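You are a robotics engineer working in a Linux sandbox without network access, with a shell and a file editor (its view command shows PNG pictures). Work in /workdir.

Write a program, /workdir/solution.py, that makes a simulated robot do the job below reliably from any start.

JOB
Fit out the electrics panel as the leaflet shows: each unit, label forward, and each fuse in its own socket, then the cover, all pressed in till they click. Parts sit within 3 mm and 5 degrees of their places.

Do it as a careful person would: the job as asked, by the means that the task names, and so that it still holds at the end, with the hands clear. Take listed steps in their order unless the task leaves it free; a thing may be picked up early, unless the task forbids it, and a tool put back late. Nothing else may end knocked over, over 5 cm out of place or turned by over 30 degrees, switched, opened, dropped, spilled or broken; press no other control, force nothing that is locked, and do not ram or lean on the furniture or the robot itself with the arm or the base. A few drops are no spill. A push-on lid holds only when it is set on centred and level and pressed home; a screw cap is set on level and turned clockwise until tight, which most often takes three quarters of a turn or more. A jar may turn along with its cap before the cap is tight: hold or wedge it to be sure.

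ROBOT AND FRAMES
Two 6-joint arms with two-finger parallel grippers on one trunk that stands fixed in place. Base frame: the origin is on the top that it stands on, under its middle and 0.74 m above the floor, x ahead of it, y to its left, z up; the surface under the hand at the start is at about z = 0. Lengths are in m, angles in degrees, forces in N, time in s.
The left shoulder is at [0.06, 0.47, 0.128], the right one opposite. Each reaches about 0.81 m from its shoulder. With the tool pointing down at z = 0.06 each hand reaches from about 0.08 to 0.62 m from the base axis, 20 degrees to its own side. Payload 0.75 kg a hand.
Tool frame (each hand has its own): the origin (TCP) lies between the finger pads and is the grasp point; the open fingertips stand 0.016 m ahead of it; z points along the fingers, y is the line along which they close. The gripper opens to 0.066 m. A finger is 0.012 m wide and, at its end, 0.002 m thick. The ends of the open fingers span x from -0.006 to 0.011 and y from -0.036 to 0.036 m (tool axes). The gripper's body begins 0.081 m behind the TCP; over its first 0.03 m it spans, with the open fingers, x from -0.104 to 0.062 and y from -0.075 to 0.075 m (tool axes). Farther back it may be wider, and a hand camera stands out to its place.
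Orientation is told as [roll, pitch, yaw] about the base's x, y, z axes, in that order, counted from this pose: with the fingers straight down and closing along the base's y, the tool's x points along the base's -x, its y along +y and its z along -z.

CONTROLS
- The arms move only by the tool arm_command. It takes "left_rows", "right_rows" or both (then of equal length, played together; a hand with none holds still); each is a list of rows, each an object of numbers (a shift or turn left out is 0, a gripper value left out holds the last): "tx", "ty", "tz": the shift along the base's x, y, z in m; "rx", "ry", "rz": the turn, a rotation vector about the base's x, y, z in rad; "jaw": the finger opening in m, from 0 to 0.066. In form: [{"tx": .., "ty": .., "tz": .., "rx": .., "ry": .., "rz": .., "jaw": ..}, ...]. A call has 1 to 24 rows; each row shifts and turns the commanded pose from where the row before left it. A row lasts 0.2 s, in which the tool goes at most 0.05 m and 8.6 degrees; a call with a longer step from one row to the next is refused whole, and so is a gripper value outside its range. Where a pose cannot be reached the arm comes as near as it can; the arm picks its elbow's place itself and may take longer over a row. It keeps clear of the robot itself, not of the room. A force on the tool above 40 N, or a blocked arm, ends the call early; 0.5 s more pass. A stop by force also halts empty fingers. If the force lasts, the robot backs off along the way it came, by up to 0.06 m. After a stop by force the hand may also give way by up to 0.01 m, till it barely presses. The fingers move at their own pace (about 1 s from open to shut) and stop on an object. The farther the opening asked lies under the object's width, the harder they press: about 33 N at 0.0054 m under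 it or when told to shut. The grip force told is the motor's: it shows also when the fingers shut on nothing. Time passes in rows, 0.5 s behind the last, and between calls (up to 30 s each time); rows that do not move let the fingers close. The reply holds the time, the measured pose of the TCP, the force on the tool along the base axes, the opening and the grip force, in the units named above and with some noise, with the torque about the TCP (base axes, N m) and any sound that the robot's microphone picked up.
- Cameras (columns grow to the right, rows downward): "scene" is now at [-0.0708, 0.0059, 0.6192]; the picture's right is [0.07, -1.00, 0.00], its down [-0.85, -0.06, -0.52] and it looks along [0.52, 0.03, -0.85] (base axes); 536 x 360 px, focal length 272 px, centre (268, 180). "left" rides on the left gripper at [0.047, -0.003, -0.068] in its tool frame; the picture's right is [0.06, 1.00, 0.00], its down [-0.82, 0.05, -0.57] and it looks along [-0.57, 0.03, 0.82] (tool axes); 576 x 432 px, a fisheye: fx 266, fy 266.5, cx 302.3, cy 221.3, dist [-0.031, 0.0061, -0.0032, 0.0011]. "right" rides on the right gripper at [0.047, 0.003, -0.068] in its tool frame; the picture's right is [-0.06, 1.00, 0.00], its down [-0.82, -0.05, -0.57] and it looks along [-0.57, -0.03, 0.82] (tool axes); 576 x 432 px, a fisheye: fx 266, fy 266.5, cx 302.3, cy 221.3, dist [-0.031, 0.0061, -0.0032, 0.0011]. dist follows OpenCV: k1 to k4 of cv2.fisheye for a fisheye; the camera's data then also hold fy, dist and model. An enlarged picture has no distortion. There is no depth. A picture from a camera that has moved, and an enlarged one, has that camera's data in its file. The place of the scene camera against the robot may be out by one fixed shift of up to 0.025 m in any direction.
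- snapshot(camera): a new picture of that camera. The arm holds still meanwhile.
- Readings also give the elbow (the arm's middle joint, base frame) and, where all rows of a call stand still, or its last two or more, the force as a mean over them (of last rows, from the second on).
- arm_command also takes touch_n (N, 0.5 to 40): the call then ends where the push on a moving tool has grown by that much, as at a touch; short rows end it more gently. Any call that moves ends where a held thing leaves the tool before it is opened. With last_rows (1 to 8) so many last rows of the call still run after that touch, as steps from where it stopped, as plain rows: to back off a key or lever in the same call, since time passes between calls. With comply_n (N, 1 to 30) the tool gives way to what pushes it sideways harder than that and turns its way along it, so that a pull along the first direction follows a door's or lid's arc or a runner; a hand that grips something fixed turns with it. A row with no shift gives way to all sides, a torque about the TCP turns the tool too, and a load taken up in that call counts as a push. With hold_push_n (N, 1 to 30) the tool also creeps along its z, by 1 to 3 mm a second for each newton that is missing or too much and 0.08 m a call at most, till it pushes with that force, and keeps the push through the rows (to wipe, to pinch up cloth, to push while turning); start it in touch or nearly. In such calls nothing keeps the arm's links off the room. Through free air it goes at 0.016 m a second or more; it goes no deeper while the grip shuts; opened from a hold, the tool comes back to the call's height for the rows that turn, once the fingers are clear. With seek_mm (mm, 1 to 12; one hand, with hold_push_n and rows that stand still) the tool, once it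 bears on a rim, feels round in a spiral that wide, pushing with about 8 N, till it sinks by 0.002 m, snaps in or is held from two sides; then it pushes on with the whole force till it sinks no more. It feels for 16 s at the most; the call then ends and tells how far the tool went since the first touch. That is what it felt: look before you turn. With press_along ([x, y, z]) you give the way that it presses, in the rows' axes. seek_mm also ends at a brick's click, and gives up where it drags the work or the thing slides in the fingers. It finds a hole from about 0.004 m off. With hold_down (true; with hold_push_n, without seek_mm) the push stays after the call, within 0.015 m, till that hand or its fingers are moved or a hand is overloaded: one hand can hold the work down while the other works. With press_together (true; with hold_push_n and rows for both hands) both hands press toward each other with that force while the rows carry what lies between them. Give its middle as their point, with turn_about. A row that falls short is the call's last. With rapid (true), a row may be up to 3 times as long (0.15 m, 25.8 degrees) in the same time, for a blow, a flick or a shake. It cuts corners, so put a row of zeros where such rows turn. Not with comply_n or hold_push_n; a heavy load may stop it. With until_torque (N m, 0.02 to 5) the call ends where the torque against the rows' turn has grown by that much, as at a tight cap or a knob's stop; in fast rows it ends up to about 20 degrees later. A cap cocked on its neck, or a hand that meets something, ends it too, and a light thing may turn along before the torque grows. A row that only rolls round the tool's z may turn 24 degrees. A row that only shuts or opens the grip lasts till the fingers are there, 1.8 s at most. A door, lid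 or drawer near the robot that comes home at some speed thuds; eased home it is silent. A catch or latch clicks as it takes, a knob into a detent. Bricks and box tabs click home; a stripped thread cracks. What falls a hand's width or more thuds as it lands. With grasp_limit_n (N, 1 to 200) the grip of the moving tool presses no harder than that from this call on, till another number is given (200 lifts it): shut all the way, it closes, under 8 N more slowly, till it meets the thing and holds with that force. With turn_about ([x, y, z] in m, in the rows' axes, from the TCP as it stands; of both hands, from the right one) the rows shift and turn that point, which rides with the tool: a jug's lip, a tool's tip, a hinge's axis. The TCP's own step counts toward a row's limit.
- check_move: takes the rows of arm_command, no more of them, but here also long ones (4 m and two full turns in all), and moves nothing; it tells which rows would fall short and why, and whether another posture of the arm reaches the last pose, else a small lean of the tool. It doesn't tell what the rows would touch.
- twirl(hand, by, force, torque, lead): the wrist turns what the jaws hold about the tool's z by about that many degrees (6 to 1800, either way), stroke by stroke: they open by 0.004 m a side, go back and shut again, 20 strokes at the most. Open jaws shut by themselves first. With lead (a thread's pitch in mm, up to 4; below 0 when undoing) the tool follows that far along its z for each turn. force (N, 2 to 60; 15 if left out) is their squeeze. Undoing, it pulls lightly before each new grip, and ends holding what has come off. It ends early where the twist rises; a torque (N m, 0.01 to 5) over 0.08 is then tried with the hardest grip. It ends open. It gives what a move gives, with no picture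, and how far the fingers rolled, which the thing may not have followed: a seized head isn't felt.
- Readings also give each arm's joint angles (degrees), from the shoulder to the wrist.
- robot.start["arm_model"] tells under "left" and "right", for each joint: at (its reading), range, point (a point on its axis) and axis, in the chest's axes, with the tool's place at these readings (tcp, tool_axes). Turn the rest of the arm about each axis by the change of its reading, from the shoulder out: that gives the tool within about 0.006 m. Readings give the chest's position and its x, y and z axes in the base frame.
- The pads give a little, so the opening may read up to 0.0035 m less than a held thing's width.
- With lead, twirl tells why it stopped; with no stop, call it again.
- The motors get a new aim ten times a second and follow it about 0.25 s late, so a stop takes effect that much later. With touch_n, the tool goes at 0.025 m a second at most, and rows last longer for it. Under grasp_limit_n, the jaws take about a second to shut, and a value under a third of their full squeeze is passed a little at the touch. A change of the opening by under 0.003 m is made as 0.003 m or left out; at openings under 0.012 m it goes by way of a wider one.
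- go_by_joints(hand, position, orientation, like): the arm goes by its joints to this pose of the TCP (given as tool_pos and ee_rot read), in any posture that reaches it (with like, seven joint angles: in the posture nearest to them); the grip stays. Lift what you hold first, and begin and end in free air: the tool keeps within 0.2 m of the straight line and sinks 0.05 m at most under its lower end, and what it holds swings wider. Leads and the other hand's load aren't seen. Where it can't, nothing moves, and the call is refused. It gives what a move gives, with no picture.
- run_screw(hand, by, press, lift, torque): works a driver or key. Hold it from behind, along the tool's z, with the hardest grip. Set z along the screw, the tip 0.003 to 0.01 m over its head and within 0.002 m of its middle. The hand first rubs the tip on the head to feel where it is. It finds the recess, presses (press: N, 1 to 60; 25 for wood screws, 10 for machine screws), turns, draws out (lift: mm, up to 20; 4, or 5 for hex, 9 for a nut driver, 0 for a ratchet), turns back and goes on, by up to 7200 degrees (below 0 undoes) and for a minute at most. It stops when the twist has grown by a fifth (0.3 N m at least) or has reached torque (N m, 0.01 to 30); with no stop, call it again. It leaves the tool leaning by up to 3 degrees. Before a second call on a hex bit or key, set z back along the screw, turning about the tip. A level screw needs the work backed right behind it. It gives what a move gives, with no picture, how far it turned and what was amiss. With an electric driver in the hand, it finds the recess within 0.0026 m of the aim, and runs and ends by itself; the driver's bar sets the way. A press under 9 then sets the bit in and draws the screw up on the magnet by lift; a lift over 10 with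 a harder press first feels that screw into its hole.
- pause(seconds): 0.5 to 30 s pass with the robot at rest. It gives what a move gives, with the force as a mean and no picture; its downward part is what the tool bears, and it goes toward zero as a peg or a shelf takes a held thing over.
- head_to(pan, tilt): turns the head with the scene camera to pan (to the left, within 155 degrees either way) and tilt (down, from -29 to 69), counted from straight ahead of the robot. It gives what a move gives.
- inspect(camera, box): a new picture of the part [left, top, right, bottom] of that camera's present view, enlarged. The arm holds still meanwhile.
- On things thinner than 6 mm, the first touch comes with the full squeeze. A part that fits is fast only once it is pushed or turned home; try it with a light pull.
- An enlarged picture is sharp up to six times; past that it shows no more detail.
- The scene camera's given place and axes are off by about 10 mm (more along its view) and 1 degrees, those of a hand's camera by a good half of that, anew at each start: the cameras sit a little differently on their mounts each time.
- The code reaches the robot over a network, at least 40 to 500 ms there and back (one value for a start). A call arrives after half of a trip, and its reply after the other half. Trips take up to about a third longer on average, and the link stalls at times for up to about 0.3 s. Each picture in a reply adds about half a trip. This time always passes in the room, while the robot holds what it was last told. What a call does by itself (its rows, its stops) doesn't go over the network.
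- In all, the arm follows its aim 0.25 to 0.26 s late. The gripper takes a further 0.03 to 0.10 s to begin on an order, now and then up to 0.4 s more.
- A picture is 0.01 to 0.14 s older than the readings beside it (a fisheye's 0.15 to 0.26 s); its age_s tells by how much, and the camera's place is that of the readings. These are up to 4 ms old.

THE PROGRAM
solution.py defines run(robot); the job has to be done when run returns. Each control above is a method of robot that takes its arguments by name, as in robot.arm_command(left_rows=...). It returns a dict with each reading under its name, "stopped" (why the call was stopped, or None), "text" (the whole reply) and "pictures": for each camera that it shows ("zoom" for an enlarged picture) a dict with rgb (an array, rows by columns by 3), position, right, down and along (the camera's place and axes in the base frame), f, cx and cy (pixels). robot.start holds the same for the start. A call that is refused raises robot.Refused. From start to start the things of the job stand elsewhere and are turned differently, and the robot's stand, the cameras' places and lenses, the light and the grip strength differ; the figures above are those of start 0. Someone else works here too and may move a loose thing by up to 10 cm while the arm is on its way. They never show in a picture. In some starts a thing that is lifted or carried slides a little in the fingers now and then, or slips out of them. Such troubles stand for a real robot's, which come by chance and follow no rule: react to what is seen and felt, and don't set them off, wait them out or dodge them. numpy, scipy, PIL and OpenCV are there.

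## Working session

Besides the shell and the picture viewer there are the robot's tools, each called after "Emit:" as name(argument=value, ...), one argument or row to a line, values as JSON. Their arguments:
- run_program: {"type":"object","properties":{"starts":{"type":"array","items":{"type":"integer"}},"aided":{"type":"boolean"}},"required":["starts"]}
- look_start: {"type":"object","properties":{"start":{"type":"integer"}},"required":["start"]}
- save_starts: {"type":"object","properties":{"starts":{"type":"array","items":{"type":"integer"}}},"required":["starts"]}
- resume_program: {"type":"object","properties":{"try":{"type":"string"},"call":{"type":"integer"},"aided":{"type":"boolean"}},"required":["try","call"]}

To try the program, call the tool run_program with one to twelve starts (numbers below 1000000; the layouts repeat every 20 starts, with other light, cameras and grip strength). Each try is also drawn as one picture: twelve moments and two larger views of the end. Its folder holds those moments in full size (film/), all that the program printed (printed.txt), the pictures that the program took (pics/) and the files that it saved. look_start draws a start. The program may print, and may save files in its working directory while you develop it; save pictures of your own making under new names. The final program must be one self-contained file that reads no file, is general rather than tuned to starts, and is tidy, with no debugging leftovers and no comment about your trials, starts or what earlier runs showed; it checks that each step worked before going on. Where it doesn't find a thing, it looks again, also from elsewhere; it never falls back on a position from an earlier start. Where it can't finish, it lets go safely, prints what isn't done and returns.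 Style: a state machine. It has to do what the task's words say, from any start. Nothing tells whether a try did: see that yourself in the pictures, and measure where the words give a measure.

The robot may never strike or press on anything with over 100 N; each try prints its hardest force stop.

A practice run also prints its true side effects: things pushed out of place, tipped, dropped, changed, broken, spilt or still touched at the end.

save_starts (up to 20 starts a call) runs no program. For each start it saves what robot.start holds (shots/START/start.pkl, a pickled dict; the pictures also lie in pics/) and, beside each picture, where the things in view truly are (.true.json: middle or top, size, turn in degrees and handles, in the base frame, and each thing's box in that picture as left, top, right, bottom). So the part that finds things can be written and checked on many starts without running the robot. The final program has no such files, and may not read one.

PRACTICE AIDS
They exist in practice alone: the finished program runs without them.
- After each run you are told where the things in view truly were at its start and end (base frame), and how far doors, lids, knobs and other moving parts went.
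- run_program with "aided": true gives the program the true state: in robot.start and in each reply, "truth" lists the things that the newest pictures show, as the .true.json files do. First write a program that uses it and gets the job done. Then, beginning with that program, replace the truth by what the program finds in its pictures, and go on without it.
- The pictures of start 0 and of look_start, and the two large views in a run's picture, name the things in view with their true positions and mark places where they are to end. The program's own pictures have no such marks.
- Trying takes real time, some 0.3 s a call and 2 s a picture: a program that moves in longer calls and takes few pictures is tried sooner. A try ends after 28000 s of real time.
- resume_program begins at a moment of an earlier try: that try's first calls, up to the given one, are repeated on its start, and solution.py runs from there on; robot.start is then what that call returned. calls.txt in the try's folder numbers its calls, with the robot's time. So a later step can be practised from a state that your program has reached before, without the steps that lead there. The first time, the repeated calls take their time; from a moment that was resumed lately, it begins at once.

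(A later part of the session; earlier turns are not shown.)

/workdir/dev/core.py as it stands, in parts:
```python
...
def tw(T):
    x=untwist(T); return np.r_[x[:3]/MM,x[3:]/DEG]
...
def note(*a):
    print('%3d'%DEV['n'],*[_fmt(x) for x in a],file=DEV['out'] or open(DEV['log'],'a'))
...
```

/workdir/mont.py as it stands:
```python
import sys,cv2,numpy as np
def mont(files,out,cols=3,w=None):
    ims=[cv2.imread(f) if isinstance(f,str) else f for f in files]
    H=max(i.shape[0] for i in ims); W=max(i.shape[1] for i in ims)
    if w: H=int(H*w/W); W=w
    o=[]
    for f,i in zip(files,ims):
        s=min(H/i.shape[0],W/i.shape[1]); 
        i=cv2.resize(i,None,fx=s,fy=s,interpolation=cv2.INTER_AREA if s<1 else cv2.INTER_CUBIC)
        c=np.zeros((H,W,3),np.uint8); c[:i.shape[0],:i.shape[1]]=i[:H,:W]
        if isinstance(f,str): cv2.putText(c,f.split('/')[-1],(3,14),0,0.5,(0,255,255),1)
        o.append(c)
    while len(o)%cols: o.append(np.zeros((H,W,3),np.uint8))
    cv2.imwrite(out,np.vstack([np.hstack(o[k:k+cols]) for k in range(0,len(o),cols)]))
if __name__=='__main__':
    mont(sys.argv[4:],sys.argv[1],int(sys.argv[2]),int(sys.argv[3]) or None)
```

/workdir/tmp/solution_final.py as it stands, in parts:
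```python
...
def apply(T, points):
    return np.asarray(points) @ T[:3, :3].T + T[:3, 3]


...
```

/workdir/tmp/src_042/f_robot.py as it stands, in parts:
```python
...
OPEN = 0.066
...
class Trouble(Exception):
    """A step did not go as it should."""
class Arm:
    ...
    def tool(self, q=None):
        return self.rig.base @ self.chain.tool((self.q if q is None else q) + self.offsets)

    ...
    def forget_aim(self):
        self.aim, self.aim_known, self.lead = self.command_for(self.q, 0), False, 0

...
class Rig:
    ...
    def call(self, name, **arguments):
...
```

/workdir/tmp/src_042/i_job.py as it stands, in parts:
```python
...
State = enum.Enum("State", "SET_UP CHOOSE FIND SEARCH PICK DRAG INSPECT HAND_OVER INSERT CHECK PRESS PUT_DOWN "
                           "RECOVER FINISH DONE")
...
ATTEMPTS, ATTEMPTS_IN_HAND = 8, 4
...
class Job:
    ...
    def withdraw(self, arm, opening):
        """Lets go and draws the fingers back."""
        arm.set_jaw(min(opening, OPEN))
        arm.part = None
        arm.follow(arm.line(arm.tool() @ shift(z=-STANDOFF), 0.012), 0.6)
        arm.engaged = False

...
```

```bash
cd /workdir; sed -n 1560,1950p tmp/solution_final.py
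```

```text
        for sign, face, a, z in itertools.product((1, -1), (EY, -EY), np.arange(-3, 4) * 15 * DEG, (0.0085, 0.013, 0.016)):
            along, depth = np.cos(a) * face + np.sin(a) * EZ, 0.004 * np.cos(a) + 0.005 * abs(np.sin(a)) - 0.0005
            R = np.c_[np.cross(sign * EX, along), sign * EX, along]
            grips.append((pose(R, z * EZ - depth * face - R @ CONTACT), 2 * half[0], 1.5 + abs(a)))
    return [np.array(column) for column in zip(*grips)]


def hand_balls(grips, widths):
    """Balls that stand in for the hand at each of these grips: their centres and radii."""
    finger = [(2, side * 0.7 * r, z, r, side) for side in (1, -1) for z, r in ((13, 5), (4, 7), (-9, 11), (-28, 17), (-56, 25))]
    palm = [(0, 45, -97, 35, 0), (0, -45, -97, 35, 0), (0, 0, -125, 48, 0), (43, 0, -76, 30, 0), (-86, 0, -117, 40, 0)]
    balls = np.array(finger + palm)
    centres = balls[:, :3] * MM + (widths[:, None] / 2 + 0.003)[..., None] * balls[:, 4:] * EY
    return centres @ grips[:, :3, :3].transpose(0, 2, 1) + grips[:, None, :3, 3], balls[:, 3] * MM


def handover_costs(grips, widths, sides, givers, takers):
    """For each giver and taker among the holds, how awkward it is to have both hands on the part."""
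    (a, radii), (b, _) = (hand_balls(grips[some], widths[some]) for some in (givers, takers))
    room = np.full((len(givers), len(takers)), np.inf)
    for i, j in itertools.product(range(len(radii)), repeat=2):
        room = np.minimum(room, cdist(a[:, i], b[:, j]) - radii[i] - radii[j])
    apart = np.arccos(np.clip(grips[givers, :3, 2] @ grips[takers, :3, 2].T, -1, 1)) / DEG
    costs = 2 + (np.maximum(0.007 - room, 0) / 0.005) ** 2 + ((apart - 100) / 50) ** 2
    return np.where((room > -0.002) & (sides[givers, None] != sides[takers]), costs, np.inf)


def finger_cost(giver, taker):
    """The cost of how near a taker's fingers come to a giver's while they close on the part."""
    room = min(clearance((fingers(opening), taker.grip), [(fingers(giver.width), giver.grip)], 0.0045)
               for opening in (taker.width, wide_enough(taker.width)))
    return ((0.0045 - room) / 0.0015) ** 2 if room > 0.0005 else np.inf


def reach_costs(arm, poses, comfort):
    """How near an arm comes to the ends of its range on the way through these tool poses."""
    least = np.min([leeway(arm.posture(T)) for T in poses], 0)
    return np.where(least > 1, (1.5 * np.maximum(1 - least / comfort, 0)) ** 2, np.inf)


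def lean_costs(T, usual, most):
    lean = np.arccos(np.clip(-T[:, 2, 2], -1, 1)) / DEG
    return np.where(lean < most, (lean / usual) ** 2, np.inf)


def crowding(arm, T, openings, obstacles):
    """The cost of how near a hand comes to the obstacles at a pose and on its way there."""
    way = [T, T @ shift(z=-0.025)]
    room = room_for([(fingers(opening), P) for opening in openings for P in way], obstacles, 0.006)
    if room > 0.001:
        room = room_for([body for P in way for body in arm.bodies(arm.posture(P))[1:]], obstacles, room + 0.008) - 0.008
    return ((0.006 - room) / 0.0035) ** 2 if room > 0.001 else np.inf


def top_of(part, T):
    """The point on a resting part that lies straight over the middle of its body."""
    above = apply(T, EZ * part.heights.mean()) + EZ
    return above - EZ * trace([(part.shape, T)], above, -EZ[None])[0]


def ways_out(part, T, obstacles):
    """Level shifts of a resting part. First come those that take it with little hindrance to where there is room."""
    ways = spin(2, np.arange(12) * 30 * DEG)[:, :3, 0]
    foot = np.r_[apply(T, part.middle)[:2], apply(T, part.shape.corners)[:, 2].min() + 0.004]
    around = np.vstack([foot + ways * (part.radius + margin) for margin in (0.005, 0.02, 0.04)])

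    def hindrance(way):
        blocked = -min(clearance((part.shape, shift(*way * k + 0.002 * EZ) @ T), obstacles, 0) for k in np.linspace(0.15, 1, 6))
        crowded = np.min([shape.distance(apply(inv(P), around + way)) for shape, P in obstacles], 0) < 0
        return blocked / 0.005 + crowded.mean() + 2 * abs(foot[0] + way[0] + 0.05)

    return sorted([*0.035 * ways, *0.07 * ways], key=hindrance)


@functools.cache
def air():
    """Poses of all turns at some places in the free air in front of the panel."""
    places = itertools.product((-0.15, -0.11), (-0.07, 0, 0.07), (0.13, 0.18, 0.24))
    return np.array([pose(R, place) for place in places for R in Rotation.random(1500, 0).as_matrix()])


def pose_in_air(part, holds, obstacles, costs=0.0):
    """A pose of a part in free air that suits all these holds at once, or None."""
    poses = air() @ shift(*-part.middle)
    costs = costs + poses[:, 2, 3] / 0.15
    for arm, grip, _ in holds:
        T = poses @ grip
        costs = costs + reach_costs(arm, [T, T @ shift(z=-STANDOFF)][:len(holds)], 25) + np.abs(arm.posture(T) - arm.q).mean(1)
        costs[T[:, 2, 3] - 0.13 * T[:, 2, 2] < 0.1] = np.inf
    for k in np.argsort(costs)[:min(50, np.isfinite(costs).sum())]:
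        arms = [arm.bodies(arm.posture(poses[k] @ grip), wide_enough(width)) for arm, grip, width in holds]
        if all(room_for(bodies, obstacles, 0.025) >= 0.025 for bodies in arms) and (
                len(arms) == 1 or all(room_for(a[1:], b, 0.008) >= 0.008 for a, b in (arms, arms[::-1]))):
            return poses[k]
    return None


def plan_holds(rig, part, place, present, obstacles, failed):
    """The best series of holds that takes a part to its seat, from a place or from a present hold, with its cost."""
    grips, widths, poor = (np.concatenate([column, column]) for column in grips_of(part))
    sides = np.repeat([0, 1], len(grips) // 2)
    for arm, grip, _ in failed:
        same = (sides == rig.arms.index(arm)) & ((grips[:, :3, :3] * grip[:3, :3]).sum((1, 2)) > 2.7)
        poor = poor + 1.5 * same
    if present:
        grips, widths, poor = np.r_[grips, [present.grip]], np.r_[widths, present.width], np.r_[poor, 0]
        sides = np.r_[sides, rig.arms.index(present.arm)]
    first, last = np.full((2, len(grips)), np.inf)
    for side, arm in enumerate(rig.arms):
        mine = sides == side
        T = part.seat @ grips[mine]
        last[mine] = lean_costs(T, 25, 50) + reach_costs(arm, [T, shift(z=part.travel + HOVER) @ T], 15)
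        if not present:
            T = place @ grips[mine]
            first[mine] = lean_costs(T, 40, 65) + reach_costs(arm, [T, T @ shift(z=-STANDOFF), shift(z=0.04) @ T], 10)
    if present:
        first[-1] = 0
    starts, ends = (np.argsort(cost + poor)[:min(600, np.isfinite(cost).sum())] for cost in (first, last))
    middles = np.argsort(poor, kind="stable")[:600]
    if not len(starts) or not len(ends):
        return np.inf, []
    one, to_middle, from_middle = (handover_costs(grips, widths, sides, *pair)
                                   for pair in ((starts, ends), (starts, middles), (middles, ends)))
    tried = set()

    def hold(n):
        return Hold(rig.arms[sides[n]], grips[n], widths[n])

    def similar(nodes, n):
        return (sides[nodes] == sides[n]) & ((grips[nodes, :3, :3] * grips[n, :3, :3]).sum((1, 2)) > 2.99)

    def fresh(*check):
        return check not in tried and not tried.add(check)

    for _ in range(1500):
        begin, end = (first + poor)[starts], (last + poor)[ends]
        direct, single = first + last + poor, begin[:, None] + one + end
        i, j = np.unravel_index(single.argmin(), single.shape)
        options = [(direct.min(), [direct.argmin()], []), (single[i, j], [starts[i], ends[j]], [(one, starts, ends)])]
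        if min(direct.min(), single[i, j]) > 8:
            into, out = begin[:, None] + to_middle, from_middle + end
            double = into.min(0) + poor[middles] + out.min(1)
            m = double.argmin()
            options.append((double[m], [starts[into[:, m].argmin()], middles[m], ends[out[m].argmin()]],
                            [(to_middle, starts, middles), (from_middle, middles, ends)]))
        cost, nodes, links = min(options, key=lambda option: option[0])
        a, z = nodes[0], nodes[-1]
        if not np.isfinite(cost):
            break
        if not present and fresh("pick", a):
            first[a] += min(crowding(hold(a).arm, place @ grips[a], (widths[a], opening(widths[a])), obstacles) + extra
                            for opening, extra in ((wide_enough, 0), (just_free, 1.5))) - 0.3
        elif fresh("fit", z):
            T = part.seat @ grips[z]
            last[z] += min(crowding(hold(z).arm, shift(z=short * part.travel) @ T, [just_free(widths[z])], obstacles)
                           + 4 * short for short in (0, 0.45)) - 0.3
        else:
            for (costs, givers, takers), m, n in zip(links, nodes, nodes[1:]):
                if fresh("touch", m, n):
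                    costs[np.ix_(givers == m, takers == n)] += finger_cost(hold(m), hold(n)) - 0.2
                    break
                if fresh("meet", m, n) and pose_in_air(part, [hold(m), hold(n)], obstacles) is None:
                    costs[np.ix_(similar(givers, m), similar(takers, n))] = np.inf
                    break
            else:
                return cost, [hold(n) for n in nodes]
    return np.inf, []


# ---------------------------------------------------------------- the job

State = enum.Enum("State", "SET_UP CHOOSE FIND SEARCH PICK DRAG INSPECT HAND_OVER INSERT CHECK PRESS PUT_DOWN "
                           "RECOVER FINISH DONE")
SURE, GOOD, LIKELY = 1.05, 0.9, 0.65
ATTEMPTS, ATTEMPTS_IN_HAND = 8, 4
FINGERTIP = np.array([3.5, 0, 16]) * MM


class Job:
    """The state machine. Each state is a method of the same name that returns the next state."""

    def __init__(self, robot):
        self.rig, self.room = Rig(robot), []
        self.todo, self.fitted, self.put_off, self.part = list(PARTS), [], [], None
        self.places, self.merits, self.refuted = {}, {}, []
        self.overview, self.before, self.change = None, None, None
        self.holds, self.failed = [], []
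        self.attempts, self.attempts_in_hand, self.presses = 0, 0, 0
        self.calibrated, self.key_known, self.in_socket, self.home = False, False, False, False

    def run(self, state=State.SET_UP):
        while state is not State.DONE:
            try:
                state = getattr(self, state.name.lower())()
            except (Trouble, self.rig.robot.Refused) as trouble:
                print(f"{state.name.lower()}: {trouble}")
                self.attempts += 1
                self.attempts_in_hand += 1
                state = State.RECOVER if self.attempts < 2 * ATTEMPTS else State.DONE
        missing = [part.name for part in PARTS if part not in self.fitted]
        print("Not done: " + ", ".join(missing) if missing else "All parts are in.")

    # ---- what is where

    @property
    def holder(self):
        return next((arm for arm in self.rig.arms if arm.part), None)

    def things(self, without=None):
        """The room and the parts in it."""
        return self.room + [(part.shape, T) for part, T in self.places.items() if part is not without]

    def known(self, view, without):
        """All that may show in a view, but for one part."""
        arms = [arm.bodies()[:1] if arm is view.arm else arm.bodies() for arm in self.rig.arms]
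        things = self.room + [(part.shape, T) for part, T in self.places.items() if part is not without and not part.clear]
        return things + arms[0] + arms[1]

    # ---- moving

    def travel(self, arm, q, jaw=None):
        other = self.rig.other(arm)
        for margin in (0.018, 0.008):
            route = find_route(arm, q, self.things() + other.bodies() + other.cargo(), margin)
            if route:
                return arm.follow(route, 0.7 if arm.part else 1.0, jaw)
        raise Trouble(f"no way for the {arm.side} arm")

    def park(self, *arms):
        for arm in arms:
            if np.abs(arm.q - arm.rest).max() > 5 * DEG:
                self.travel(arm, arm.rest)

    def point_camera(self, arm, target, yaw, lean, distance):
        """Brings a hand's camera to a distance from a target. The figures are those for the left hand."""
        side = -arm.chain.sign
        T = hand_pose((0, 0, 0), yaw * side, np.multiply(lean, (side, 1)))
        T[:3, 3] = np.multiply(target, (1, side, 1)) - apply(T @ arm.told_mount, distance * unit((0, -0.28, 1)))
        self.travel(arm, np.clip(arm.posture(T), JOINT_LOW, JOINT_HIGH), OPEN)

    def show(self, arm, costs):
        """Holds the part up in free air, at the best of the poses that these costs rate. True if there is one."""
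        hold = self.holds[0]._replace(grip=inv(arm.held))
        T = pose_in_air(self.part, [hold], self.things() + self.rig.other(arm).bodies(), costs)
        if T is not None:
            self.travel(arm, arm.posture(T @ hold.grip))
        return T is not None

    def withdraw(self, arm, opening):
        """Lets go and draws the fingers back."""
        arm.set_jaw(min(opening, OPEN))
        arm.part = None
        arm.follow(arm.line(arm.tool() @ shift(z=-STANDOFF), 0.012), 0.6)
        arm.engaged = False

    def lift(self, arm):
        arm.follow(arm.line(shift(z=0.045) @ arm.tool(), 0.012), 0.5)
        arm.engaged = False

    # ---- looking

    def calibrate_arm(self, arm):
        looks = (((0, 0.03, 0.04), 0, (0, 0), 0.22), ((0, 0.02, 0.04), -80, (-15, 0), 0.17),
                 ((-0.01, 0, 0.04), 60, (-20, -10), 0.17), ((0, 0, 0.04), -20, (-25, 20), 0.2),
                 ((-0.02, 0.2, 0.02), -100, (0, 0), 0.22))
        sightings = 0
        for look in looks:
            self.point_camera(arm, *look)
            if look is looks[0]:
                self.rig.measure_mount(arm)
            sightings += self.rig.sight(arm.enlarge(WIDE_BOX), arm.bodies()[:1])
        self.park(arm)
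        if sightings < 3:
            raise Trouble(f"the {arm.side} camera doesn't find the panel")

    def zoom_on(self, part, point, guesses, cast, arm=None):
        """The best fit of a part in an enlarged picture of a point, from the scene camera or from an arm's."""
        view = arm.look_at(point, 2.4 * part.radius) if arm else self.rig.scene_view([point])
        view.cast, known = cast, self.known(view, part)
        view.change = self.change if part is self.part and not arm else None
        fit = search_part(part, view, point, known, guesses)[0]
        if np.linalg.norm(apply(fit.T, part.middle) - point) > 0.4 * part.radius:
            fit = search_part(part, view, apply(fit.T, part.middle), known, [fit.T])[0]
        middle = apply(fit.T, part.middle)
        fit.merit = fit.merit - 0.25 * self.doubts(part, middle) if at_station(middle) else 0
        return fit

    def doubts(self, part, point):
        """How often a part was not at a place where it seemed to be."""
        return sum(other is part and np.linalg.norm(point - wrong) < part.radius for other, wrong in self.refuted)

    def try_spots(self, part, spots, cast, arm=None):
        """Fits of a part at places where it may lie, up to the first that is sure."""
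        fits = []
        for point in sorted(spots, key=lambda p: self.doubts(part, p)):
            fits.append(self.zoom_on(part, point, [], cast, arm))
            if fits[-1].merit > SURE:
                break
        return fits

    def adopt(self, part, fits):
        """Takes the best of some fits as a part's place, if it is likely and better than the one that it has."""
        best = max(fits, key=lambda fit: fit.merit, default=None)
        if best and best.merit > (self.merits[part] if part in self.places else LIKELY):
            self.places[part], self.merits[part] = upright(part, best.T), best.merit

    def survey(self, parts):
        """Finds loose parts with the scene camera: first where they were last seen, then wherever one may lie."""
        overview = self.overview = self.rig.scene_view(area(-0.24, 0.22, -0.38, 0.38))
        balance(overview, self.known(overview, None)[2:])
        self.change = self.before and difference(overview, self.before, self.rig.bodies())
        tiles = []
        for part in parts:
            last, known = self.places.pop(part, None), self.known(overview, part)
            glances = [(search_part(part, overview, apply(T, part.middle), known, [T], count=0)[0], T)
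                       for T in [last] * (last is not None) + part.stands]
            unmoved = last is not None and glances[0][0].merit > 0.75 and alike(part, glances[0][0].T, last, 0.006, 20)
            if unmoved and part is not self.part:
                self.places[part] = last
                continue
            glances.sort(key=lambda glance: -glance[0].merit)
            fits = [self.zoom_on(part, apply(T, part.middle), [T], overview.cast) for _, T in glances[:1]]
            if all(fit.merit < GOOD for fit in fits):
                tiles = tiles or [self.rig.scene_view(area(x, x + 0.26, y, y + 0.44))
                                  for x in (-0.28, -0.04) for y in (-0.42, -0.02)]
                for tile in tiles:
                    tile.cast = overview.cast
                spots = hints(part, tiles, known)[:8 if part is self.part else 4]
                if part is self.part and self.change:
                    spots[1:1] = changes(part, self.change)[:3]
                for fit in fits:
                    fit.merit += 0.1 * (last is not None and alike(part, fit.T, last, 0.015, 180))
                fits += self.try_spots(part, spots, overview.cast)
            self.adopt(part, fits)

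    def look_for(self, arm, expected, resting, count=12):
        """The pose of the part near an expected one as an arm's camera sees it, or None."""
        part, point = self.part, apply(expected, self.part.middle)
        view = arm.look_at(point, 1.9 * part.radius)
        known = self.known(view, part)
        balance(view, known[2:])
        if resting:
            fit = search_part(part, view, point, known, [expected], True, count, 0.2)[0]
            T = upright(part, nearest_twin(part, fit.T, expected))
            if part.keyed and upended(part, T, view, known):
                T = T @ part.flip
        else:
            fit = fit_offered(part, view, expected, known)
            T = fit.T
        return T if fit.merit > (0.55 if resting else 0.42) else None

    def look_closely(self, arm, T):
        """Brings a hand to a standoff from a pose and finds the resting part anew from there."""
        self.park(self.rig.other(arm))
        self.travel(arm, arm.posture(T @ shift(z=-STANDOFF - 0.015)), OPEN)
        seen = self.look_for(arm, self.places[self.part], True)
        if seen is None:
            self.refute(f"the {self.part.name} isn't where it seemed to be")
        self.places[self.part] = seen
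        return seen

    def refute(self, reason):
        """Gives up the place where the part seemed to lie."""
        self.refuted.append((self.part, apply(self.places.pop(self.part), self.part.middle)))
        raise Trouble(reason)

    def measure_hold(self, arm, thorough=False):
        """Finds anew how the part sits between the fingers."""
        part = self.part
        if not gripping(arm.opening, self.holds[0].width):
            raise Trouble(f"the {part.name} has left the fingers")
        T = arm.tool() @ arm.held
        view = arm.look_at(apply(T, part.middle), 1.3 * part.radius)
        known = self.known(view, part)
        fit = fit_held(part, view, known, thorough)
        T = nearest_twin(part, fit.T, T)
        if part.keyed and upended(part, T, view, known):
            T, self.key_known = T @ part.flip, False
        if part.keyed and fit.score > 0.3:
            turned = read_lettering(part, T, view) if part.round else read_label(part, T, view, arm.bodies()[:1])
            if turned is not None:
                T, self.key_known = turned, True
        arm.held = inv(arm.tool()) @ T

    def read_key(self, arm):
        """Shows a unit's plug to the scene camera to see which way its key and label point."""
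        part, eye = self.part, self.rig.scene_pose[:3, 3]
        towards = np.einsum("nji,nj->ni", air()[:, :3, :3], unit(eye - air()[:, :3, 3]))
        costs = np.where(towards[:, 2] < -0.5, 6 * (1 + towards[:, 2]), np.inf)
        hand = Shape(fingers(arm.opening).solids + PALM.solids)
        for corner in itertools.product((-0.012, 0.012), (-0.012, 0.012), [0.002]):
```

```bash
cd /workdir; sed -n 1950,2300p tmp/solution_final.py
```

```text
        for corner in itertools.product((-0.012, 0.012), (-0.012, 0.012), [0.002]):
            costs[np.isfinite(hand.cast(apply(arm.held, corner), towards @ arm.held[:3, :3].T)[0])] += 4
        for _ in range(4):
            if not self.show(arm, costs):
                break
            self.measure_hold(arm)
            T = arm.tool() @ arm.held
            view = self.rig.scene_view([apply(T, part.middle)])
            known = self.known(view, part)
            fit = fit_offered(part, view, T, known)
            seen, margin = find_key(part, fit.T, view, known)
            if fit.merit > 0.42 and margin > 0.14:
                arm.held = inv(arm.tool()) @ nearest_twin(part, T, seen)
                self.key_known = True
                return
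            costs[towards @ unit(apply(inv(T), eye)) > np.cos(25 * DEG)] = np.inf
        raise Trouble(f"the key of the {part.name} doesn't show")

    def sight_seat(self, arm):
        """Where the part's seat lies by an arm's own readings, from a picture of the panel."""
        view = arm.enlarge(WIDE_BOX)
        others = [(part.shape, T) for part, T in self.places.items() if not part.clear] + arm.bodies()[:1] + arm.cargo()
        fit = place_camera([view], others, weights(3, 1), (14, 8, 4, 2))
        if fit.score < 0.55:
            fit = max(fit, locate(view, others), key=lambda f: f.score)
        if fit.score < 0.42:
            raise Trouble("the panel doesn't show")
        return view.T @ inv(fit.T) @ self.part.seat

    # ---- handling

    def plan(self):
        """Chooses the holds for the part, from where it lies or is held. True if there are any."""
        part, arm = self.part, self.holder
        options = []
        if not arm:
            sunk = -clearance((part.shape, self.places[part]), firm(self.things(part)), 0)
            self.places[part] = shift(z=sunk) @ self.places[part]
        for twin in part.twins[:1] if part.keyed else part.twins:
            place = arm.tool() @ arm.held @ twin if arm else self.places[part] @ twin
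            present = arm and Hold(arm, inv(arm.held @ twin), self.holds[0].width)
            cost, holds = plan_holds(self.rig, part, place, present, self.things(part), self.failed)
            options.append((cost + gap(place, part.seat)[1] / 120, holds, twin))
        _, holds, twin = min(options, key=lambda option: option[0])
        if not holds:
            return False
        self.holds = holds
        if arm:
            arm.held = arm.held @ twin
        else:
            self.places[part] = self.places[part] @ twin
        return True

    def fingertip_pose(self, point, way):
        """The arm and the pose that suit best to set the shut fingertips on a point and move them by a way."""
        poses = np.array([hand_pose(point, yaw, lean) @ shift(*-FINGERTIP)
                          for yaw in range(0, 360, 15) for lean in ((0, 0), (15, 0), (-15, 0), (0, 15), (0, -15))])
        options = []
        for arm in self.rig.arms:
            costs = reach_costs(arm, [poses, poses @ shift(z=-STANDOFF), shift(*way) @ poses], 15) + lean_costs(poses, 25, 50)
            costs += np.abs(arm.posture(poses) - arm.q).mean(1)
            options += [(cost + max(crowding(arm, P, [0], self.things(self.part)) for P in (T, shift(*way) @ T)), arm, T)
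                        for cost, T in zip(costs, poses) if cost < costs.min() + 3]
        cost, arm, T = min(options, key=lambda option: option[0], default=(np.inf, None, None))
        return (arm, T) if np.isfinite(cost) else (None, None)

    def grasp(self, hold, T, resting):
        """From the standoff, brings a hand onto the part at T and shuts it. Gives the part's pose in the hand."""
        arm, grip, width = hold
        self.failed.append(hold)
        arm.engaged = True
        arm.follow(arm.line(T @ grip @ shift(z=-0.032)), jaw=max(wide_enough(width), 0.04))
        seen = self.look_for(arm, T, resting, 0)
        if seen is None or not alike(self.part, seen, T, 0.008, 12):
            raise Trouble(f"the {self.part.name} isn't where it was")
        if gap(arm.tool(), seen @ grip)[1] > 1.5:
            arm.follow(arm.line(seen @ grip @ shift(z=-0.026)))
        sweep = [(fingers(opening), seen @ grip) for opening in (width, wide_enough(width))]
        arm.set_jaw(just_free(width) if room_for(sweep, self.things(self.part), 0.003) < 0.003 else wide_enough(width))
        flat = resting and self.part.stands and abs(seen[2, 1]) > 0.9
        if arm.creep(CONTACT, apply(seen @ grip, CONTACT) - 0.002 * EZ * bool(flat)) > 0.004:
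            raise Trouble(f"something is in the way of the {arm.side} hand")
        arm.relax()
        arm.set_jaw(0)
        if not gripping(arm.opening, width):
            raise Trouble(f"the fingers missed the {self.part.name}")
        self.failed.pop()
        held = inv(arm.tool()) @ seen
        return shift(y=-apply(held, apply(grip, CONTACT))[1]) @ held

    def align(self, arm):
        """Brings the part to just over its socket. Gives its seat by the arm's readings, or None if the part has slid."""
        part, planned = self.part, arm.held
        self.travel(arm, arm.posture(part.seat @ shift(z=part.travel + HOVER) @ inv(arm.held)))
        for height in (0.01, 0.018, 0.01, None):
            self.measure_hold(arm)
            if not alike(part, arm.held, planned, 0.005, 6, strict=True):
                return None
            seat = self.sight_seat(arm)
            distance, turned = gap(arm.tool() @ arm.held, seat @ shift(z=part.travel))
            if height is None or (distance < 0.023 and turned < 1.3):
                return seat
            arm.follow(arm.line(seat @ shift(z=part.travel + height) @ inv(arm.held)), 0.6)

    # ---- states

    def set_up(self):
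        rig = self.rig
        for arm in rig.arms:
            arm.follow([arm.rest])
        if not any(rig.find_station(tilt) for tilt in (50, 56, 44)):
            raise Trouble("the panel isn't in sight")
        self.room = FIXTURES + [WALL, (LEAFLET, find_leaflet(rig.scene))] + [(shape, rig.base) for shape in TRUNK]
        for arm in rig.arms:
            self.calibrate_arm(arm)
        self.room[-len(TRUNK):] = [(shape, rig.base) for shape in TRUNK]
        self.calibrated = True
        return State.CHOOSE

    def choose(self):
        if self.part and self.part not in self.fitted + self.put_off:
            self.put_off.append(self.part)
            self.todo.insert(max(len(self.todo) - 1, 0), self.part)
        if not self.todo or (self.todo[0].clear and any(part.stands and part not in self.fitted for part in PARTS)):
            return State.FINISH
        self.part, self.attempts, self.failed, self.in_socket = self.todo.pop(0), 0, [], False
        return State.FIND

    def find(self):
        self.park(*self.rig.arms)
        self.survey([self.part] + self.todo)
        # A doubtful place is given two attempts before the hands' cameras look for a better one.
        if self.part in self.places and (self.merits[self.part] > GOOD or self.attempts % 3 < 2):
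            return State.PICK
        return State.SEARCH

    def search(self):
        """Looks over the whole station with the hands' cameras."""
        fits = []
        for arm in self.rig.arms:
            for target, yaw in (((-0.08, 0.1, 0), -60), ((0.09, 0.1, 0), -60), ((0.06, 0.3, 0), -30), ((-0.1, 0.3, 0), -60)):
                if all(fit.merit < SURE for fit in fits):
                    self.point_camera(arm, target, yaw, (0, 0), 0.27)
                    view = arm.enlarge(WIDE_BOX)
                    balance(view, self.known(view, self.part)[2:])
                    fits += self.try_spots(self.part, hints(self.part, [view], self.known(view, self.part))[:3], view.cast, arm)
            self.park(arm)
        self.adopt(self.part, fits)
        if self.part not in self.places:
            self.attempts += ATTEMPTS // 3
            raise Trouble(f"the {self.part.name} isn't in sight")
        return State.PICK

    def pick(self):
        part = self.part
        for _ in range(3):
            if not self.plan():
                return State.DRAG
            arm, grip, _ = self.holds[0]
            expected = self.places[part]
            if alike(part, self.look_closely(arm, expected @ grip), expected, 0.008, 8):
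                break
        arm.held = self.grasp(self.holds[0], self.places[part], True)
        arm.part, self.key_known, self.attempts_in_hand = part, not part.keyed, 0
        self.refuted, self.before = [], self.overview
        del self.places[part]
        self.lift(arm)
        return State.INSPECT

    def drag(self):
        """Slides a part that can't be taken where it lies to a freer spot, with the shut fingertips on its top."""
        part, place, obstacles = self.part, self.places[self.part], self.things(self.part)
        ways = ways_out(part, place, obstacles)
        way = next((way for way in ways[:8] if plan_holds(self.rig, part, shift(*way) @ place, None, obstacles, [])[1]), ways[0])
        arm, T = self.fingertip_pose(top_of(part, place), way)
        if not arm:
            self.refute(f"the {part.name} is out of reach")
        top = top_of(part, self.look_closely(arm, T))
        arm.set_jaw(0)
        arm.engaged = True
        arm.follow(arm.line(pose(T[:3, :3], top + 0.014 * EZ) @ shift(*-FINGERTIP)), 0.6)
        arm.creep(FINGERTIP, top - 0.001 * EZ)
        arm.wipe(way)
        self.withdraw(arm, 0)
        self.attempts += 1
        return State.RECOVER

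    def inspect(self):
        arm = self.holder
        self.park(self.rig.other(arm))
        if self.attempts_in_hand:
            self.show(arm, 3 * (1 - air()[:, 2, 2]))
        self.measure_hold(arm, self.attempts_in_hand > 0)
        if not self.key_known:
            self.read_key(arm)
        if not self.plan():
            raise Trouble(f"no way to bring the {self.part.name} to its socket")
        return State.INSERT if len(self.holds) == 1 else State.HAND_OVER

    def hand_over(self):
        part, (giver, grip, width), hold = self.part, *self.holds[:2]
        taker = hold.arm
        self.park(taker)
        meeting = pose_in_air(part, self.holds[:2], self.things())
        if meeting is None:
            raise Trouble("the hands can't meet")
        self.travel(giver, giver.posture(meeting @ grip))
        self.measure_hold(giver)
        if not alike(part, giver.held, inv(grip), 0.003, 5, strict=True):
            self.attempts += 1
            return State.INSPECT if self.attempts < ATTEMPTS else State.RECOVER
        expected = giver.tool() @ giver.held
        self.travel(taker, taker.posture(expected @ hold.grip @ shift(z=-STANDOFF - 0.015)), OPEN)
        seen = self.look_for(taker, expected, False)
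        if seen is None:
            self.failed.append(hold)
            raise Trouble(f"the {taker.side} camera doesn't find the {part.name}")
        taker.held = self.grasp(hold, seen, False)
        taker.part, taker.engaged, giver.part, giver.engaged = part, False, None, True
        self.holds = self.holds[1:]
        self.withdraw(giver, width + 0.02)
        self.park(giver)
        return State.INSPECT

    def insert(self):
        part, arm, width = self.part, self.holder, self.holds[0].width
        self.park(self.rig.other(arm))
        seat = self.align(arm)
        if seat is None:
            raise Trouble(f"the {part.name} has slid in the fingers")
        self.rig.clicked, self.presses, arm.engaged = False, 0, True
        foot = arm.held[:3, 3]

        def entered(share):
            x, y, z = apply(arm.tool(), arm.held[:3, 3]) - seat[:3, 3]
            return z < share * part.travel and np.hypot(x, y) < 0.005

        if arm.creep(foot, apply(seat, EZ * (part.travel + 0.002))) > 0.007 and part.clear:
            arm.held = arm.held @ part.flip
            raise Trouble(f"the {part.name} is held up by the fuses: its closed side is down")
        if not part.stands and arm.creep(foot, apply(seat, EZ * (part.travel - 0.004))) < 0.002:
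            arm.push(foot)
        if not self.rig.clicked:
            arm.seek()
        if not self.rig.clicked and entered(0.87):
            arm.push(foot)
        if not self.rig.clicked and entered(0.6):
            # The part may as well have slid up between the fingers.
            self.measure_hold(arm)
            seat = self.sight_seat(arm)
        if not self.rig.clicked and not entered(0.6):
            self.key_known = not part.keyed
            raise Trouble(f"the {part.name} missed its socket")
        self.in_socket, self.home, self.places[part] = True, self.rig.clicked, part.seat
        openings = [width + extra for extra in (0.02, 0.015, 0.011)
                    if clearance((fingers(width + extra), part.seat @ inv(arm.held)), self.things(part), 0.003) >= 0.003]
        self.withdraw(arm, max(openings + [just_free(width)]))
        return State.CHECK

    def check(self):
        part = self.part
        self.park(*self.rig.arms)
        view = self.rig.scene_view(np.add(area(-0.06, 0.06, -0.11, 0.11), 0.04 * EZ))
        view.T = place_camera([view], self.known(view, None)[len(FIXTURES):], weights(3, 0.3), (8, 4, 2)).T
        # From here a lean looks much like a change of height, but a unit's plug leaves it no room to lean.
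        play = weights((0.3, 0.3, 8), (0.2, 0.2, 2)) if part.keyed else weights((0.5, 0.5, 8), 2)
        known, prior = self.known(view, part), (part.seat, play)
        fit = max((fit_pose([view], part.shape, part.seat @ shift(z=z), known, prior, (6, 3, 2), 3.0, part.clear)
                   for z in np.arange(0, part.travel + 0.002, 0.003)), key=lambda fit: fit.score)
        distance, turned = gap(fit.T, part.seat)
        if self.home and fit.score > 0.2 and distance < 0.0025 and turned < 5:
            self.fitted.append(part)
            return State.CHOOSE
        if self.presses < 2 and turned < 10:
            return State.PRESS
        self.in_socket = False
        raise Trouble(f"the {part.name} doesn't sit right")

    def press(self):
        """Pushes a part that stands in its socket home with the shut fingertips."""
        part, top = self.part, EZ * self.part.shape.high[2]
        self.presses += 1
        arm, T = self.fingertip_pose(apply(part.seat, top), part.travel * EZ)
        if not arm:
            raise Trouble(f"no way to press the {part.name}")
        self.travel(arm, arm.posture(shift(z=part.travel + 0.015) @ T), OPEN)
        goal = apply(self.sight_seat(arm), top)
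        arm.set_jaw(0)
        self.rig.clicked, arm.engaged = False, True
        arm.creep(FINGERTIP, goal + EZ * 0.004)
        arm.push(FINGERTIP)
        self.home = self.rig.clicked or apply(arm.tool(), FINGERTIP)[2] < goal[2] + 0.0025
        self.withdraw(arm, 0)
        return State.CHECK

    def put_down(self):
        """Lays the held part on a free spot of the board."""
        part, arm = self.part, self.holder
        obstacles, grip = self.things() + self.rig.other(arm).bodies(), inv(arm.held)
        sides = [turn(EX, 90 * k) for k in range(4)] + [turn(EY, 90), turn(EY, -90)]
        poses = np.array([shift(x, y, (BOARD_TOP + 1.5) * MM - apply(side, part.shape.corners - part.middle)[:, 2].min())
                          @ turn(EZ, yaw) @ side @ shift(*-part.middle) for side in sides for yaw in range(0, 360, 30)
                          for x in np.arange(-0.09, 0.1, 0.03) for y in np.arange(-0.25, 0.26, 0.025) if abs(y) > 0.14])
        costs = reach_costs(arm, [poses @ grip, poses @ grip @ shift(z=-STANDOFF)], 15) + lean_costs(poses @ grip, 40, 85)
        for T in poses[np.argsort(costs)[:np.isfinite(costs).sum()]]:
            free = clearance((part.shape, T), obstacles[2:], 0.015) >= 0.015
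            if free and np.isfinite(crowding(arm, T @ grip, [OPEN], obstacles)):
                self.travel(arm, arm.posture(shift(z=0.04) @ T @ grip))
                arm.engaged = True
                arm.creep(apply(arm.held, part.middle), apply(T, part.middle), 0.002)
                arm.relax()
                self.places[part] = T
                break
        else:
            self.park(self.rig.other(arm))
            self.travel(arm, arm.posture(hand_pose((-0.05, -0.22 * arm.chain.sign, 0.09))))
        self.withdraw(arm, wide_enough(self.holds[0].width))
        return State.RECOVER

    def recover(self):
        """Gets the hands clear, and takes up the work at the step that suits how things stand."""
        holder = self.holder
        if holder and holder.engaged and self.rig.clicked and gap(holder.tool() @ holder.held, self.part.seat)[0] < 0.008:
            self.in_socket, self.home, self.places[self.part] = True, True, self.part.seat
        for arm in sorted(self.rig.arms, key=lambda arm: bool(arm.part)):
            if arm.part and (self.in_socket or not gripping(arm.opening, self.holds[0].width)):
                arm.part = None
            if arm.engaged:
                arm.relax()
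                self.lift(arm) if arm.part else self.withdraw(arm, max(arm.opening + 0.01, 0.013))
        if not self.calibrated:
            return State.SET_UP if self.attempts < 3 else State.DONE
        if self.holder:
            return State.INSPECT if self.attempts < ATTEMPTS and self.attempts_in_hand < ATTEMPTS_IN_HAND else State.PUT_DOWN
        if self.attempts >= ATTEMPTS or self.part in self.fitted:
            return State.CHOOSE
        return State.CHECK if self.in_socket else State.FIND

    def finish(self):
        self.park(*self.rig.arms)
        return State.DONE


def run(robot):
    Job(robot).run()
```

```bash
cd /workdir; cat dev/devsol.py; cat dev/ed.py; sed -n 1,40p src/i_job.py; grep -n "score, T, info" -A3 src/f_robot.py; grep -n "def wipe" -B12 -A8 src/f_robot.py; ls runs/048_start492/ckpt | head -50 | tr '\n' ' '; grep -n "state\|STATE" runs/048_start492/log.txt | head -20
```

```text
import sys; sys.path.insert(0,'/workdir/dev')
import core
def run(robot):
    try:
        cfg={}; core.robot_start=robot.start; exec(open('/workdir/tmp/cfg.py').read(),vars(core),cfg)
        if cfg.get('resume'): job,state=core.load_job('/workdir/runs/'+cfg['resume'],robot)
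        else: job,state=core.Job(robot),core.State.SET_UP
        if 'edit' in cfg: state=cfg['edit'](job,state) or state
        job.run(state)
    except Exception:
        import traceback; core.note(traceback.format_exc()); print(traceback.format_exc()[-600:])
def edit(path,*pairs):
    p='/workdir/src/'+path; s=open(p).read()
    for a,b in zip(pairs[::2],pairs[1::2]):
        assert s.count(a)==1,(s.count(a),a); s=s.replace(a,b)
    open(p,'w').write(s)
def between(path,a,b,new):
    p='/workdir/src/'+path; s=open(p).read()
    assert s.count(a)==1,(s.count(a),a); i=s.index(a); j=s.index(b,i+1)
    open(p,'w').write(s[:i]+new+s[j:])


# ---------------------------------------------------------------- the job

State = enum.Enum("State", "SET_UP CHOOSE FIND SEARCH PICK DRAG INSPECT HAND_OVER INSERT CHECK PRESS PUT_DOWN "
                           "RECOVER FINISH DONE")
SURE, GOOD, LIKELY = 1.05, 0.9, 0.65
ATTEMPTS, ATTEMPTS_IN_HAND = 8, 4
FINGERTIP = np.array([3.5, 0, 16]) * MM


class Job:
    """The state machine. Each state is a method of the same name that returns the next state."""

    def __init__(self, robot):
        self.rig, self.room = Rig(robot), []
        self.todo, self.fitted, self.put_off, self.part = list(PARTS), [], [], None
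        self.places, self.merits, self.refuted = {}, {}, []
        self.overview, self.before, self.change = None, None, None
        self.holds, self.failed = [], []
        self.attempts, self.attempts_in_hand, self.presses = 0, 0, 0
        self.calibrated, self.key_known, self.in_socket, self.home = False, False, False, False

    def run(self, state=State.SET_UP):
        while state is not State.DONE:
            note_state(self, state)
            try:
                state = getattr(self, state.name.lower())()
            except (Trouble, self.rig.robot.Refused) as trouble:
                print(f"{state.name.lower()}: {trouble}")
                note("TROUBLE", trouble)
                self.attempts += 1
                self.attempts_in_hand += 1
                state = State.RECOVER if self.attempts < 2 * ATTEMPTS else State.DONE
        missing = [part.name for part in PARTS if part not in self.fitted]
        print("Not done: " + ", ".join(missing) if missing else "All parts are in.")

    # ---- what is where

    @property
268:        score, T, info = max(candidates, key=lambda c: c[0])
269-        note("fingers", arm.side, score, tw(T))
270-        arm.mount = inv(T) @ arm.told_mount
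271-        A = adjoint(arm.mount)
136-
137-    def seek(self):
138-        """Feels round for a hole below what the hand holds, and presses it in."""
139-        rows = self.side + "_rows"
140-        reply = self.rig.call("arm_command", **{rows: [{}] * 2}, hold_push_n=22, seek_mm=4, press_along=[0, 0, -1])
141-        note("   sought", self.force, [l[:200] for l in reply["text"].split("\n") if "went" in l])
142-        if not reply["stopped"]:
143-            # A stop at a touch takes off the push that a fruitless search leaves behind.
144-            self.rig.call("arm_command", **{rows: [{"tz": -0.002}] * 8}, touch_n=2)
145-            note("   touched", self.force)
146-        self.forget_aim()
147-
148:    def wipe(self, way):
149-        """Moves the tool by a level way while it bears lightly on what lies below."""
150-        step = way @ self.rig.base[:3, :3]
151-        self.send([shift(*step * k) @ self.aim for k in np.linspace(0, 1, 12)], hold_push_n=3, press_along=[0, 0, -1])
152-        self.forget_aim()
153-
154-    def forget_aim(self):
155-        self.aim, self.aim_known, self.lead = self.command_for(self.q, 0), False, 0
156-
000.pkl 035.pkl 048.pkl 062.pkl 067.pkl 088.pkl 089.pkl 115.pkl 117.pkl 121.pkl 135.pkl 136.pkl 157.pkl 158.pkl 181.pkl 183.pkl 185.pkl 199.pkl 203.pkl 223.pkl 224.pkl 248.pkl 250.pkl 252.pkl 268.pkl 273.pkl 295.pkl 296.pkl 322.pkl 324.pkl 326.pkl 340.pkl 341.pkl 354.pkl 356.pkl 358.pkl 372.pkl 373.pkl 385.pkl 387.pkl 389.pkl 403.pkl 404.pkl 417.pkl 419.pkl 421.pkl 435.pkl 436.pkl 460.pkl 462.pkl 
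```

```bash
cd /workdir; grep -h "fingers " runs/04[128]*/log.txt | grep -v "left the\|missed" | awk '{print $3, $4, $5}' | sed 's/\[.*//' | sort -k3 -n | head -5; grep -h "fingers " runs/048_start492/log.txt | head -3; grep -n "==\|->" runs/048_start492/log.txt | head -14; sed -n 1,60p dev/core.py
```

```text
left 1.55 
left 1.55 
left 1.58 
left 1.59 
left 1.60 
 10 fingers left 1.63 [-4.79 -2.74 -0.34 -0.11 -0.30 -0.06]
 25 fingers right 1.60 [-6.28 -0.88 3.01 -0.93 -0.49 -0.50]
1:  0 ===== SET_UP None 0 real 0
16: 35 ===== CHOOSE None 78.00 real 69
17: 35 ===== FIND ignition unit 78.00 real 69
42: 48 ===== PICK ignition unit 78.00 real 188
56: 62 ===== INSPECT ignition unit 129.00 real 211
71: 67 ===== HAND_OVER ignition unit 136.80 real 232
87: 88 ===== INSPECT ignition unit 174.40 real 261
94: 89 ===== INSERT ignition unit 174.40 real 263
127:115 ===== CHECK ignition unit 207.30 real 293
130:117 ===== CHOOSE ignition unit 212.00 real 296
131:117 ===== FIND voltage regulator 212.00 real 296
145:121 ===== PICK voltage regulator 212.00 real 324
159:135 ===== INSPECT voltage regulator 250.80 real 356
166:136 ===== HAND_OVER voltage regulator 250.80 real 365
import glob as _g, pickle, sys, os, time
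for _f in sorted(_g.glob('/workdir/src/*.py')):
    exec(compile(open(_f).read(),_f,'exec'))
np.set_printoptions(precision=2,suppress=True,linewidth=250)
sys.path.insert(0,'/workdir')
from mont import mont
def draw(view,bodies,others=(),scale=1.0,spacing=3,crop=None,see=False,gain=1.0):
    im=np.clip(view.rgb[:,:,::-1]*gain,0,255).astype(np.uint8)
    im=cv2.resize(im,None,fx=scale,fy=scale,interpolation=cv2.INTER_CUBIC)
    for k,(s,T) in enumerate(bodies):
        o=Outline(view,s,T,[b for j,b in enumerate(bodies) if j!=k]+list(others),spacing,see and k==0)
        for p in o.pixels:
            cv2.circle(im,tuple(int(x) for x in np.round(((p+0.5)*scale-0.5)*16)),10,[(0,255,0),(255,0,255),(0,255,255),(255,255,0),(0,0,255)][k%5],-1,cv2.LINE_AA,4)
    if crop is not None:
        c=view.project(crop[0])*scale; h=crop[1]
        im=cv2.getRectSubPix(im,(2*h,2*h),(float(round(c[0]))+.5,float(round(c[1]))+.5))
    return im
def tw(T):
    x=untwist(T); return np.r_[x[:3]/MM,x[3:]/DEG]
DEV=dict(n=0,t=0,truth={},x=None,log='log.txt',out=None,pics=True)
def _fmt(x):
    if isinstance(x,(float,np.floating)): return '%.2f'%x
    if isinstance(x,np.ndarray): return '['+' '.join('%.2f'%v if abs(v)<10 else '%.0f'%v for v in x.ravel())+']'
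    if isinstance(x,(list,tuple)): return '('+' '.join(_fmt(v) for v in x)+')'
    return str(x)
def note(*a):
    print('%3d'%DEV['n'],*[_fmt(x) for x in a],file=DEV['out'] or open(DEV['log'],'a'))
def note_reply(name,args,reply):
    DEV['n']+=1; DEV['t']=reply.get('time_s',DEV['t'])
    for t in reply.get('truth',()) or ():
        DEV['truth'][t['name']]=dict(t,n=DEV['n'])
        if t['name']=='electrics panel' and DEV['x'] is None: DEV['x']=min((0.2445,0.2945,0.3445),key=lambda x:abs(x-t['centre'][0]))
    odd=[l[:150] for l in reply.get('text','').split('\n') if l.startswith(('heard','stopped')) or ' short' in l or 'itself' in l]
    if odd: note('   TEXT',' | '.join(odd))
def note_truth(part,T,tag=''):
    t=DEV['truth'].get(part.name)
    if t and DEV['x'] and t['n']>=DEV['n']-1:
        c=np.array(t['centre'])-(DEV['x'],0,0)
        note('   truth',tag,part.name,'est-true',(apply(T,part.middle)-c)/MM,'tilt %.1f/%d'%(angle(T[:3,2],EZ),t['tilt']),'yaw %.1f/%d'%(np.degrees(np.arctan2(T[1,0],T[0,0])),t['yaw']),'true-seat',(c-apply(part.seat,part.middle))/MM)
def note_view(tag,view,bodies,others=(),see=False):
    if not DEV['pics']: return
    os.makedirs('dbg',exist_ok=True)
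    im=draw(view,bodies,others,see=see,gain=1.25,spacing=7); cv2.putText(im,'%d %s'%(DEV['n'],tag),(3,18),0,.7,(0,255,255),2)
    cv2.imwrite('dbg/%03d_%s.jpg'%(DEV['n'],tag.replace(' ','_')),im)
    pickle.dump(dict(rgb=view.rgb.astype(np.uint8),f=view.f,centre=view.centre,T=view.T,cast=view.cast,poses=[T for _,T in bodies],arm=(view.arm.tool(),view.arm.opening,view.arm.mount) if view.arm else None,truth=DEV['truth'],x=DEV['x']),open('dbg/%03d_%s.pkl'%(DEV['n'],tag.replace(' ','_')),'wb'))
def note_scene(rig,p):
    if not DEV['pics']: return
    v=rig.scene_view([p]); note_view('scene',v,[])

def _table():
    t={'part%d'%k:p for k,p in enumerate(PARTS)}
    t.update({'shape%d'%k:s for k,s in enumerate([b[0] for b in FIXTURES]+[LEAFLET]+TRUNK)}); return t
def note_state(job,state):
    note('=====',state.name,job.part and job.part.name,DEV['t'],'real %d'%(time.time()-DEV.setdefault('t0',time.time())))
    if DEV['out']: return
    os.makedirs('ckpt',exist_ok=True)
    ids={id(v):k for k,v in _table().items()}; ids[id(job.rig.robot)]='robot'
    [v and v.maps.clear() for v in (job.rig.scene,job.overview,job.before)]
    class P(pickle.Pickler):
        def persistent_id(s,o): return ids.get(id(o))
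```

```bash
cd /workdir/dev; python - <<'E'
from ed import *
edit('f_robot.py','''        note("fingers", arm.side, score, tw(T))
''','''        note("fingers", arm.side, score, tw(T))
        if score < 0.8:
            raise Trouble(f"the {arm.side} camera doesn't find the fingers")
''',
'''            # A stop at a touch takes off the push that a fruitless search leaves behind.
            self.rig.call("arm_command", **{rows: [{"tz": -0.002}] * 8}, touch_n=2)
            note("   touched", self.force)
        self.forget_aim()
''','''            # A stop at a touch takes off the push that a fruitless search leaves behind.
            self.sink(0.016, 2)
        self.forget_aim()

    def sink(self, depth, touch):
        """Goes down by a depth at most, till the push on the tool has grown by touch (N)."""
        self.rig.call("arm_command", **{self.side + "_rows": [{"tz": -depth / 8}] * 8}, touch_n=touch)
        note("   touched", self.force)
        self.forget_aim()
''')
edit('i_job.py','"RECOVER FINISH DONE")','"RECOVER LET_GO FINISH DONE")',
'''            except (Trouble, self.rig.robot.Refused) as trouble:''','''            except (Trouble, np.linalg.LinAlgError, self.rig.robot.Refused) as trouble:''',
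'''                state = State.RECOVER if self.attempts < 2 * ATTEMPTS else State.DONE
''','''                if self.attempts < 2 * ATTEMPTS:
                    state = State.RECOVER
                else:
                    state = State.DONE if state in (State.LET_GO, State.FINISH) else State.LET_GO
''',
'''    def finish(self):
''','''    def let_go(self):
        """The last resort: lowers what is still held till it touches, and frees it."""
        arm = self.holder
        if arm:
            arm.sink(np.clip(apply(arm.tool() @ arm.held, self.part.shape.corners)[:, 2].min(), 0.001, 0.38), 8)
            self.withdraw(arm, OPEN)
        return State.FINISH

    def finish(self):
''')
E
cd ..; cat > tmp/cfg.py <<'E'
resume='048_start492/ckpt/088.pkl'
def edit(job,state):
    def fail(): raise Trouble("test")
    job.put_down=fail; job.inspect=fail
E
cp dev/devsol.py solution.py; ls runs/048_start492 | head; cat runs/048_start492/calls.txt | sed -n 86,92p | cut -c1-160
```

```text
calls.txt
ckpt
dbg
film
film.png
log.txt
pics
printed.txt
solution.py
86 166.8 s arm_command
87 172.3 s arm_command
88 174.4 s arm_command
89 174.5 s inspect
90 181.3 s arm_command
91 185.3 s arm_command
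92 185.3 s inspect
```

Emit:
resume_program(
  try="048_start492",
  call=88,
  aided=true,
)

```text
start 492: the program ran to its end; ended at 174 s after 0 calls; force stops 0; side effects: loom ignition is still touched; picture: runs/049_start492/film.png
truly, at the start (base frame, m): ignition unit middle [0.197, -0.294, 0.026], turned -46.0 degrees; voltage regulator middle [0.42, -0.051, 0.026], turned -138.0 degrees; starter relay middle [0.422, 0.086, 0.028], turned -56.0 degrees; flasher relay middle [0.385, -0.173, 0.029], turned -106.0 degrees; red fuse middle [0.214, -0.16, 0.029], turned -90.0 degrees; blue fuse middle [0.279, 0.165, 0.029], turned -90.0 degrees; yellow fuse middle [0.214, -0.205, 0.029], turned -90.0 degrees; fuse cover middle [0.19, 0.25, 0.026], turned -126.0 degrees; electrics panel middle [0.295, 0.0, 0.034], turned -90.0 degrees; electrics board middle [0.294, 0.0, 0.014], turned -90.0 degrees; electrics leaflet middle [0.578, 0.026, 0.133], turned -90.0 degrees
truly, at the end (base frame, m): ignition unit middle [0.185, 0.001, 0.131], turned 127.0 degrees; voltage regulator middle [0.42, -0.051, 0.026], turned -138.0 degrees; starter relay middle [0.422, 0.086, 0.028], turned -56.0 degrees; flasher relay middle [0.385, -0.173, 0.029], turned -106.0 degrees; red fuse middle [0.214, -0.16, 0.029], turned -90.0 degrees; blue fuse middle [0.279, 0.165, 0.029], turned -90.0 degrees; yellow fuse middle [0.214, -0.205, 0.029], turned -90.0 degrees; fuse cover middle [0.19, 0.25, 0.026], turned -126.0 degrees; electrics panel middle [0.295, 0.0, 0.034], turned -90.0 degrees; electrics board middle [0.294, 0.0, 0.014], turned -90.0 degrees; electrics leaflet middle [0.578, 0.026, 0.133], turned -90.0 degrees
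Traceback (most recent call last):
  File "solution.py", line 9, in run
    job.run(state)
    ~~~~~~~^^^^^^^
  File "/workdir/src/i_job.py", line 26, in run
    note_state(self, state)
    ~~~~~~~~~~^^^^^^^^^^^^^
  File "/workdir/dev/core.py", line 65, in note_state
    with open('ckpt/%03d.pkl'%DEV['n'],'wb') as f: P(f).dump((job,state.name,{k:DEV[k] for k in ('n','x','truth')}))
                                                   ~~~~~~~~~^^^^^^^^^^^^^^^^^^^^^^^^^^^^^^^^^^^^^^^^^^^^^^^^^^^^^^^^
AttributeError: Can't get local object 'edit.<locals>.fail'
```

```bash
cd /workdir; cat > tmp/cfg.py <<'E'
resume='048_start492/ckpt/088.pkl'
def edit(job,state):
    def fail(self): raise Trouble("test")
    Job.put_down=fail; Job.inspect=fail
E
```

```text
(no output)
```

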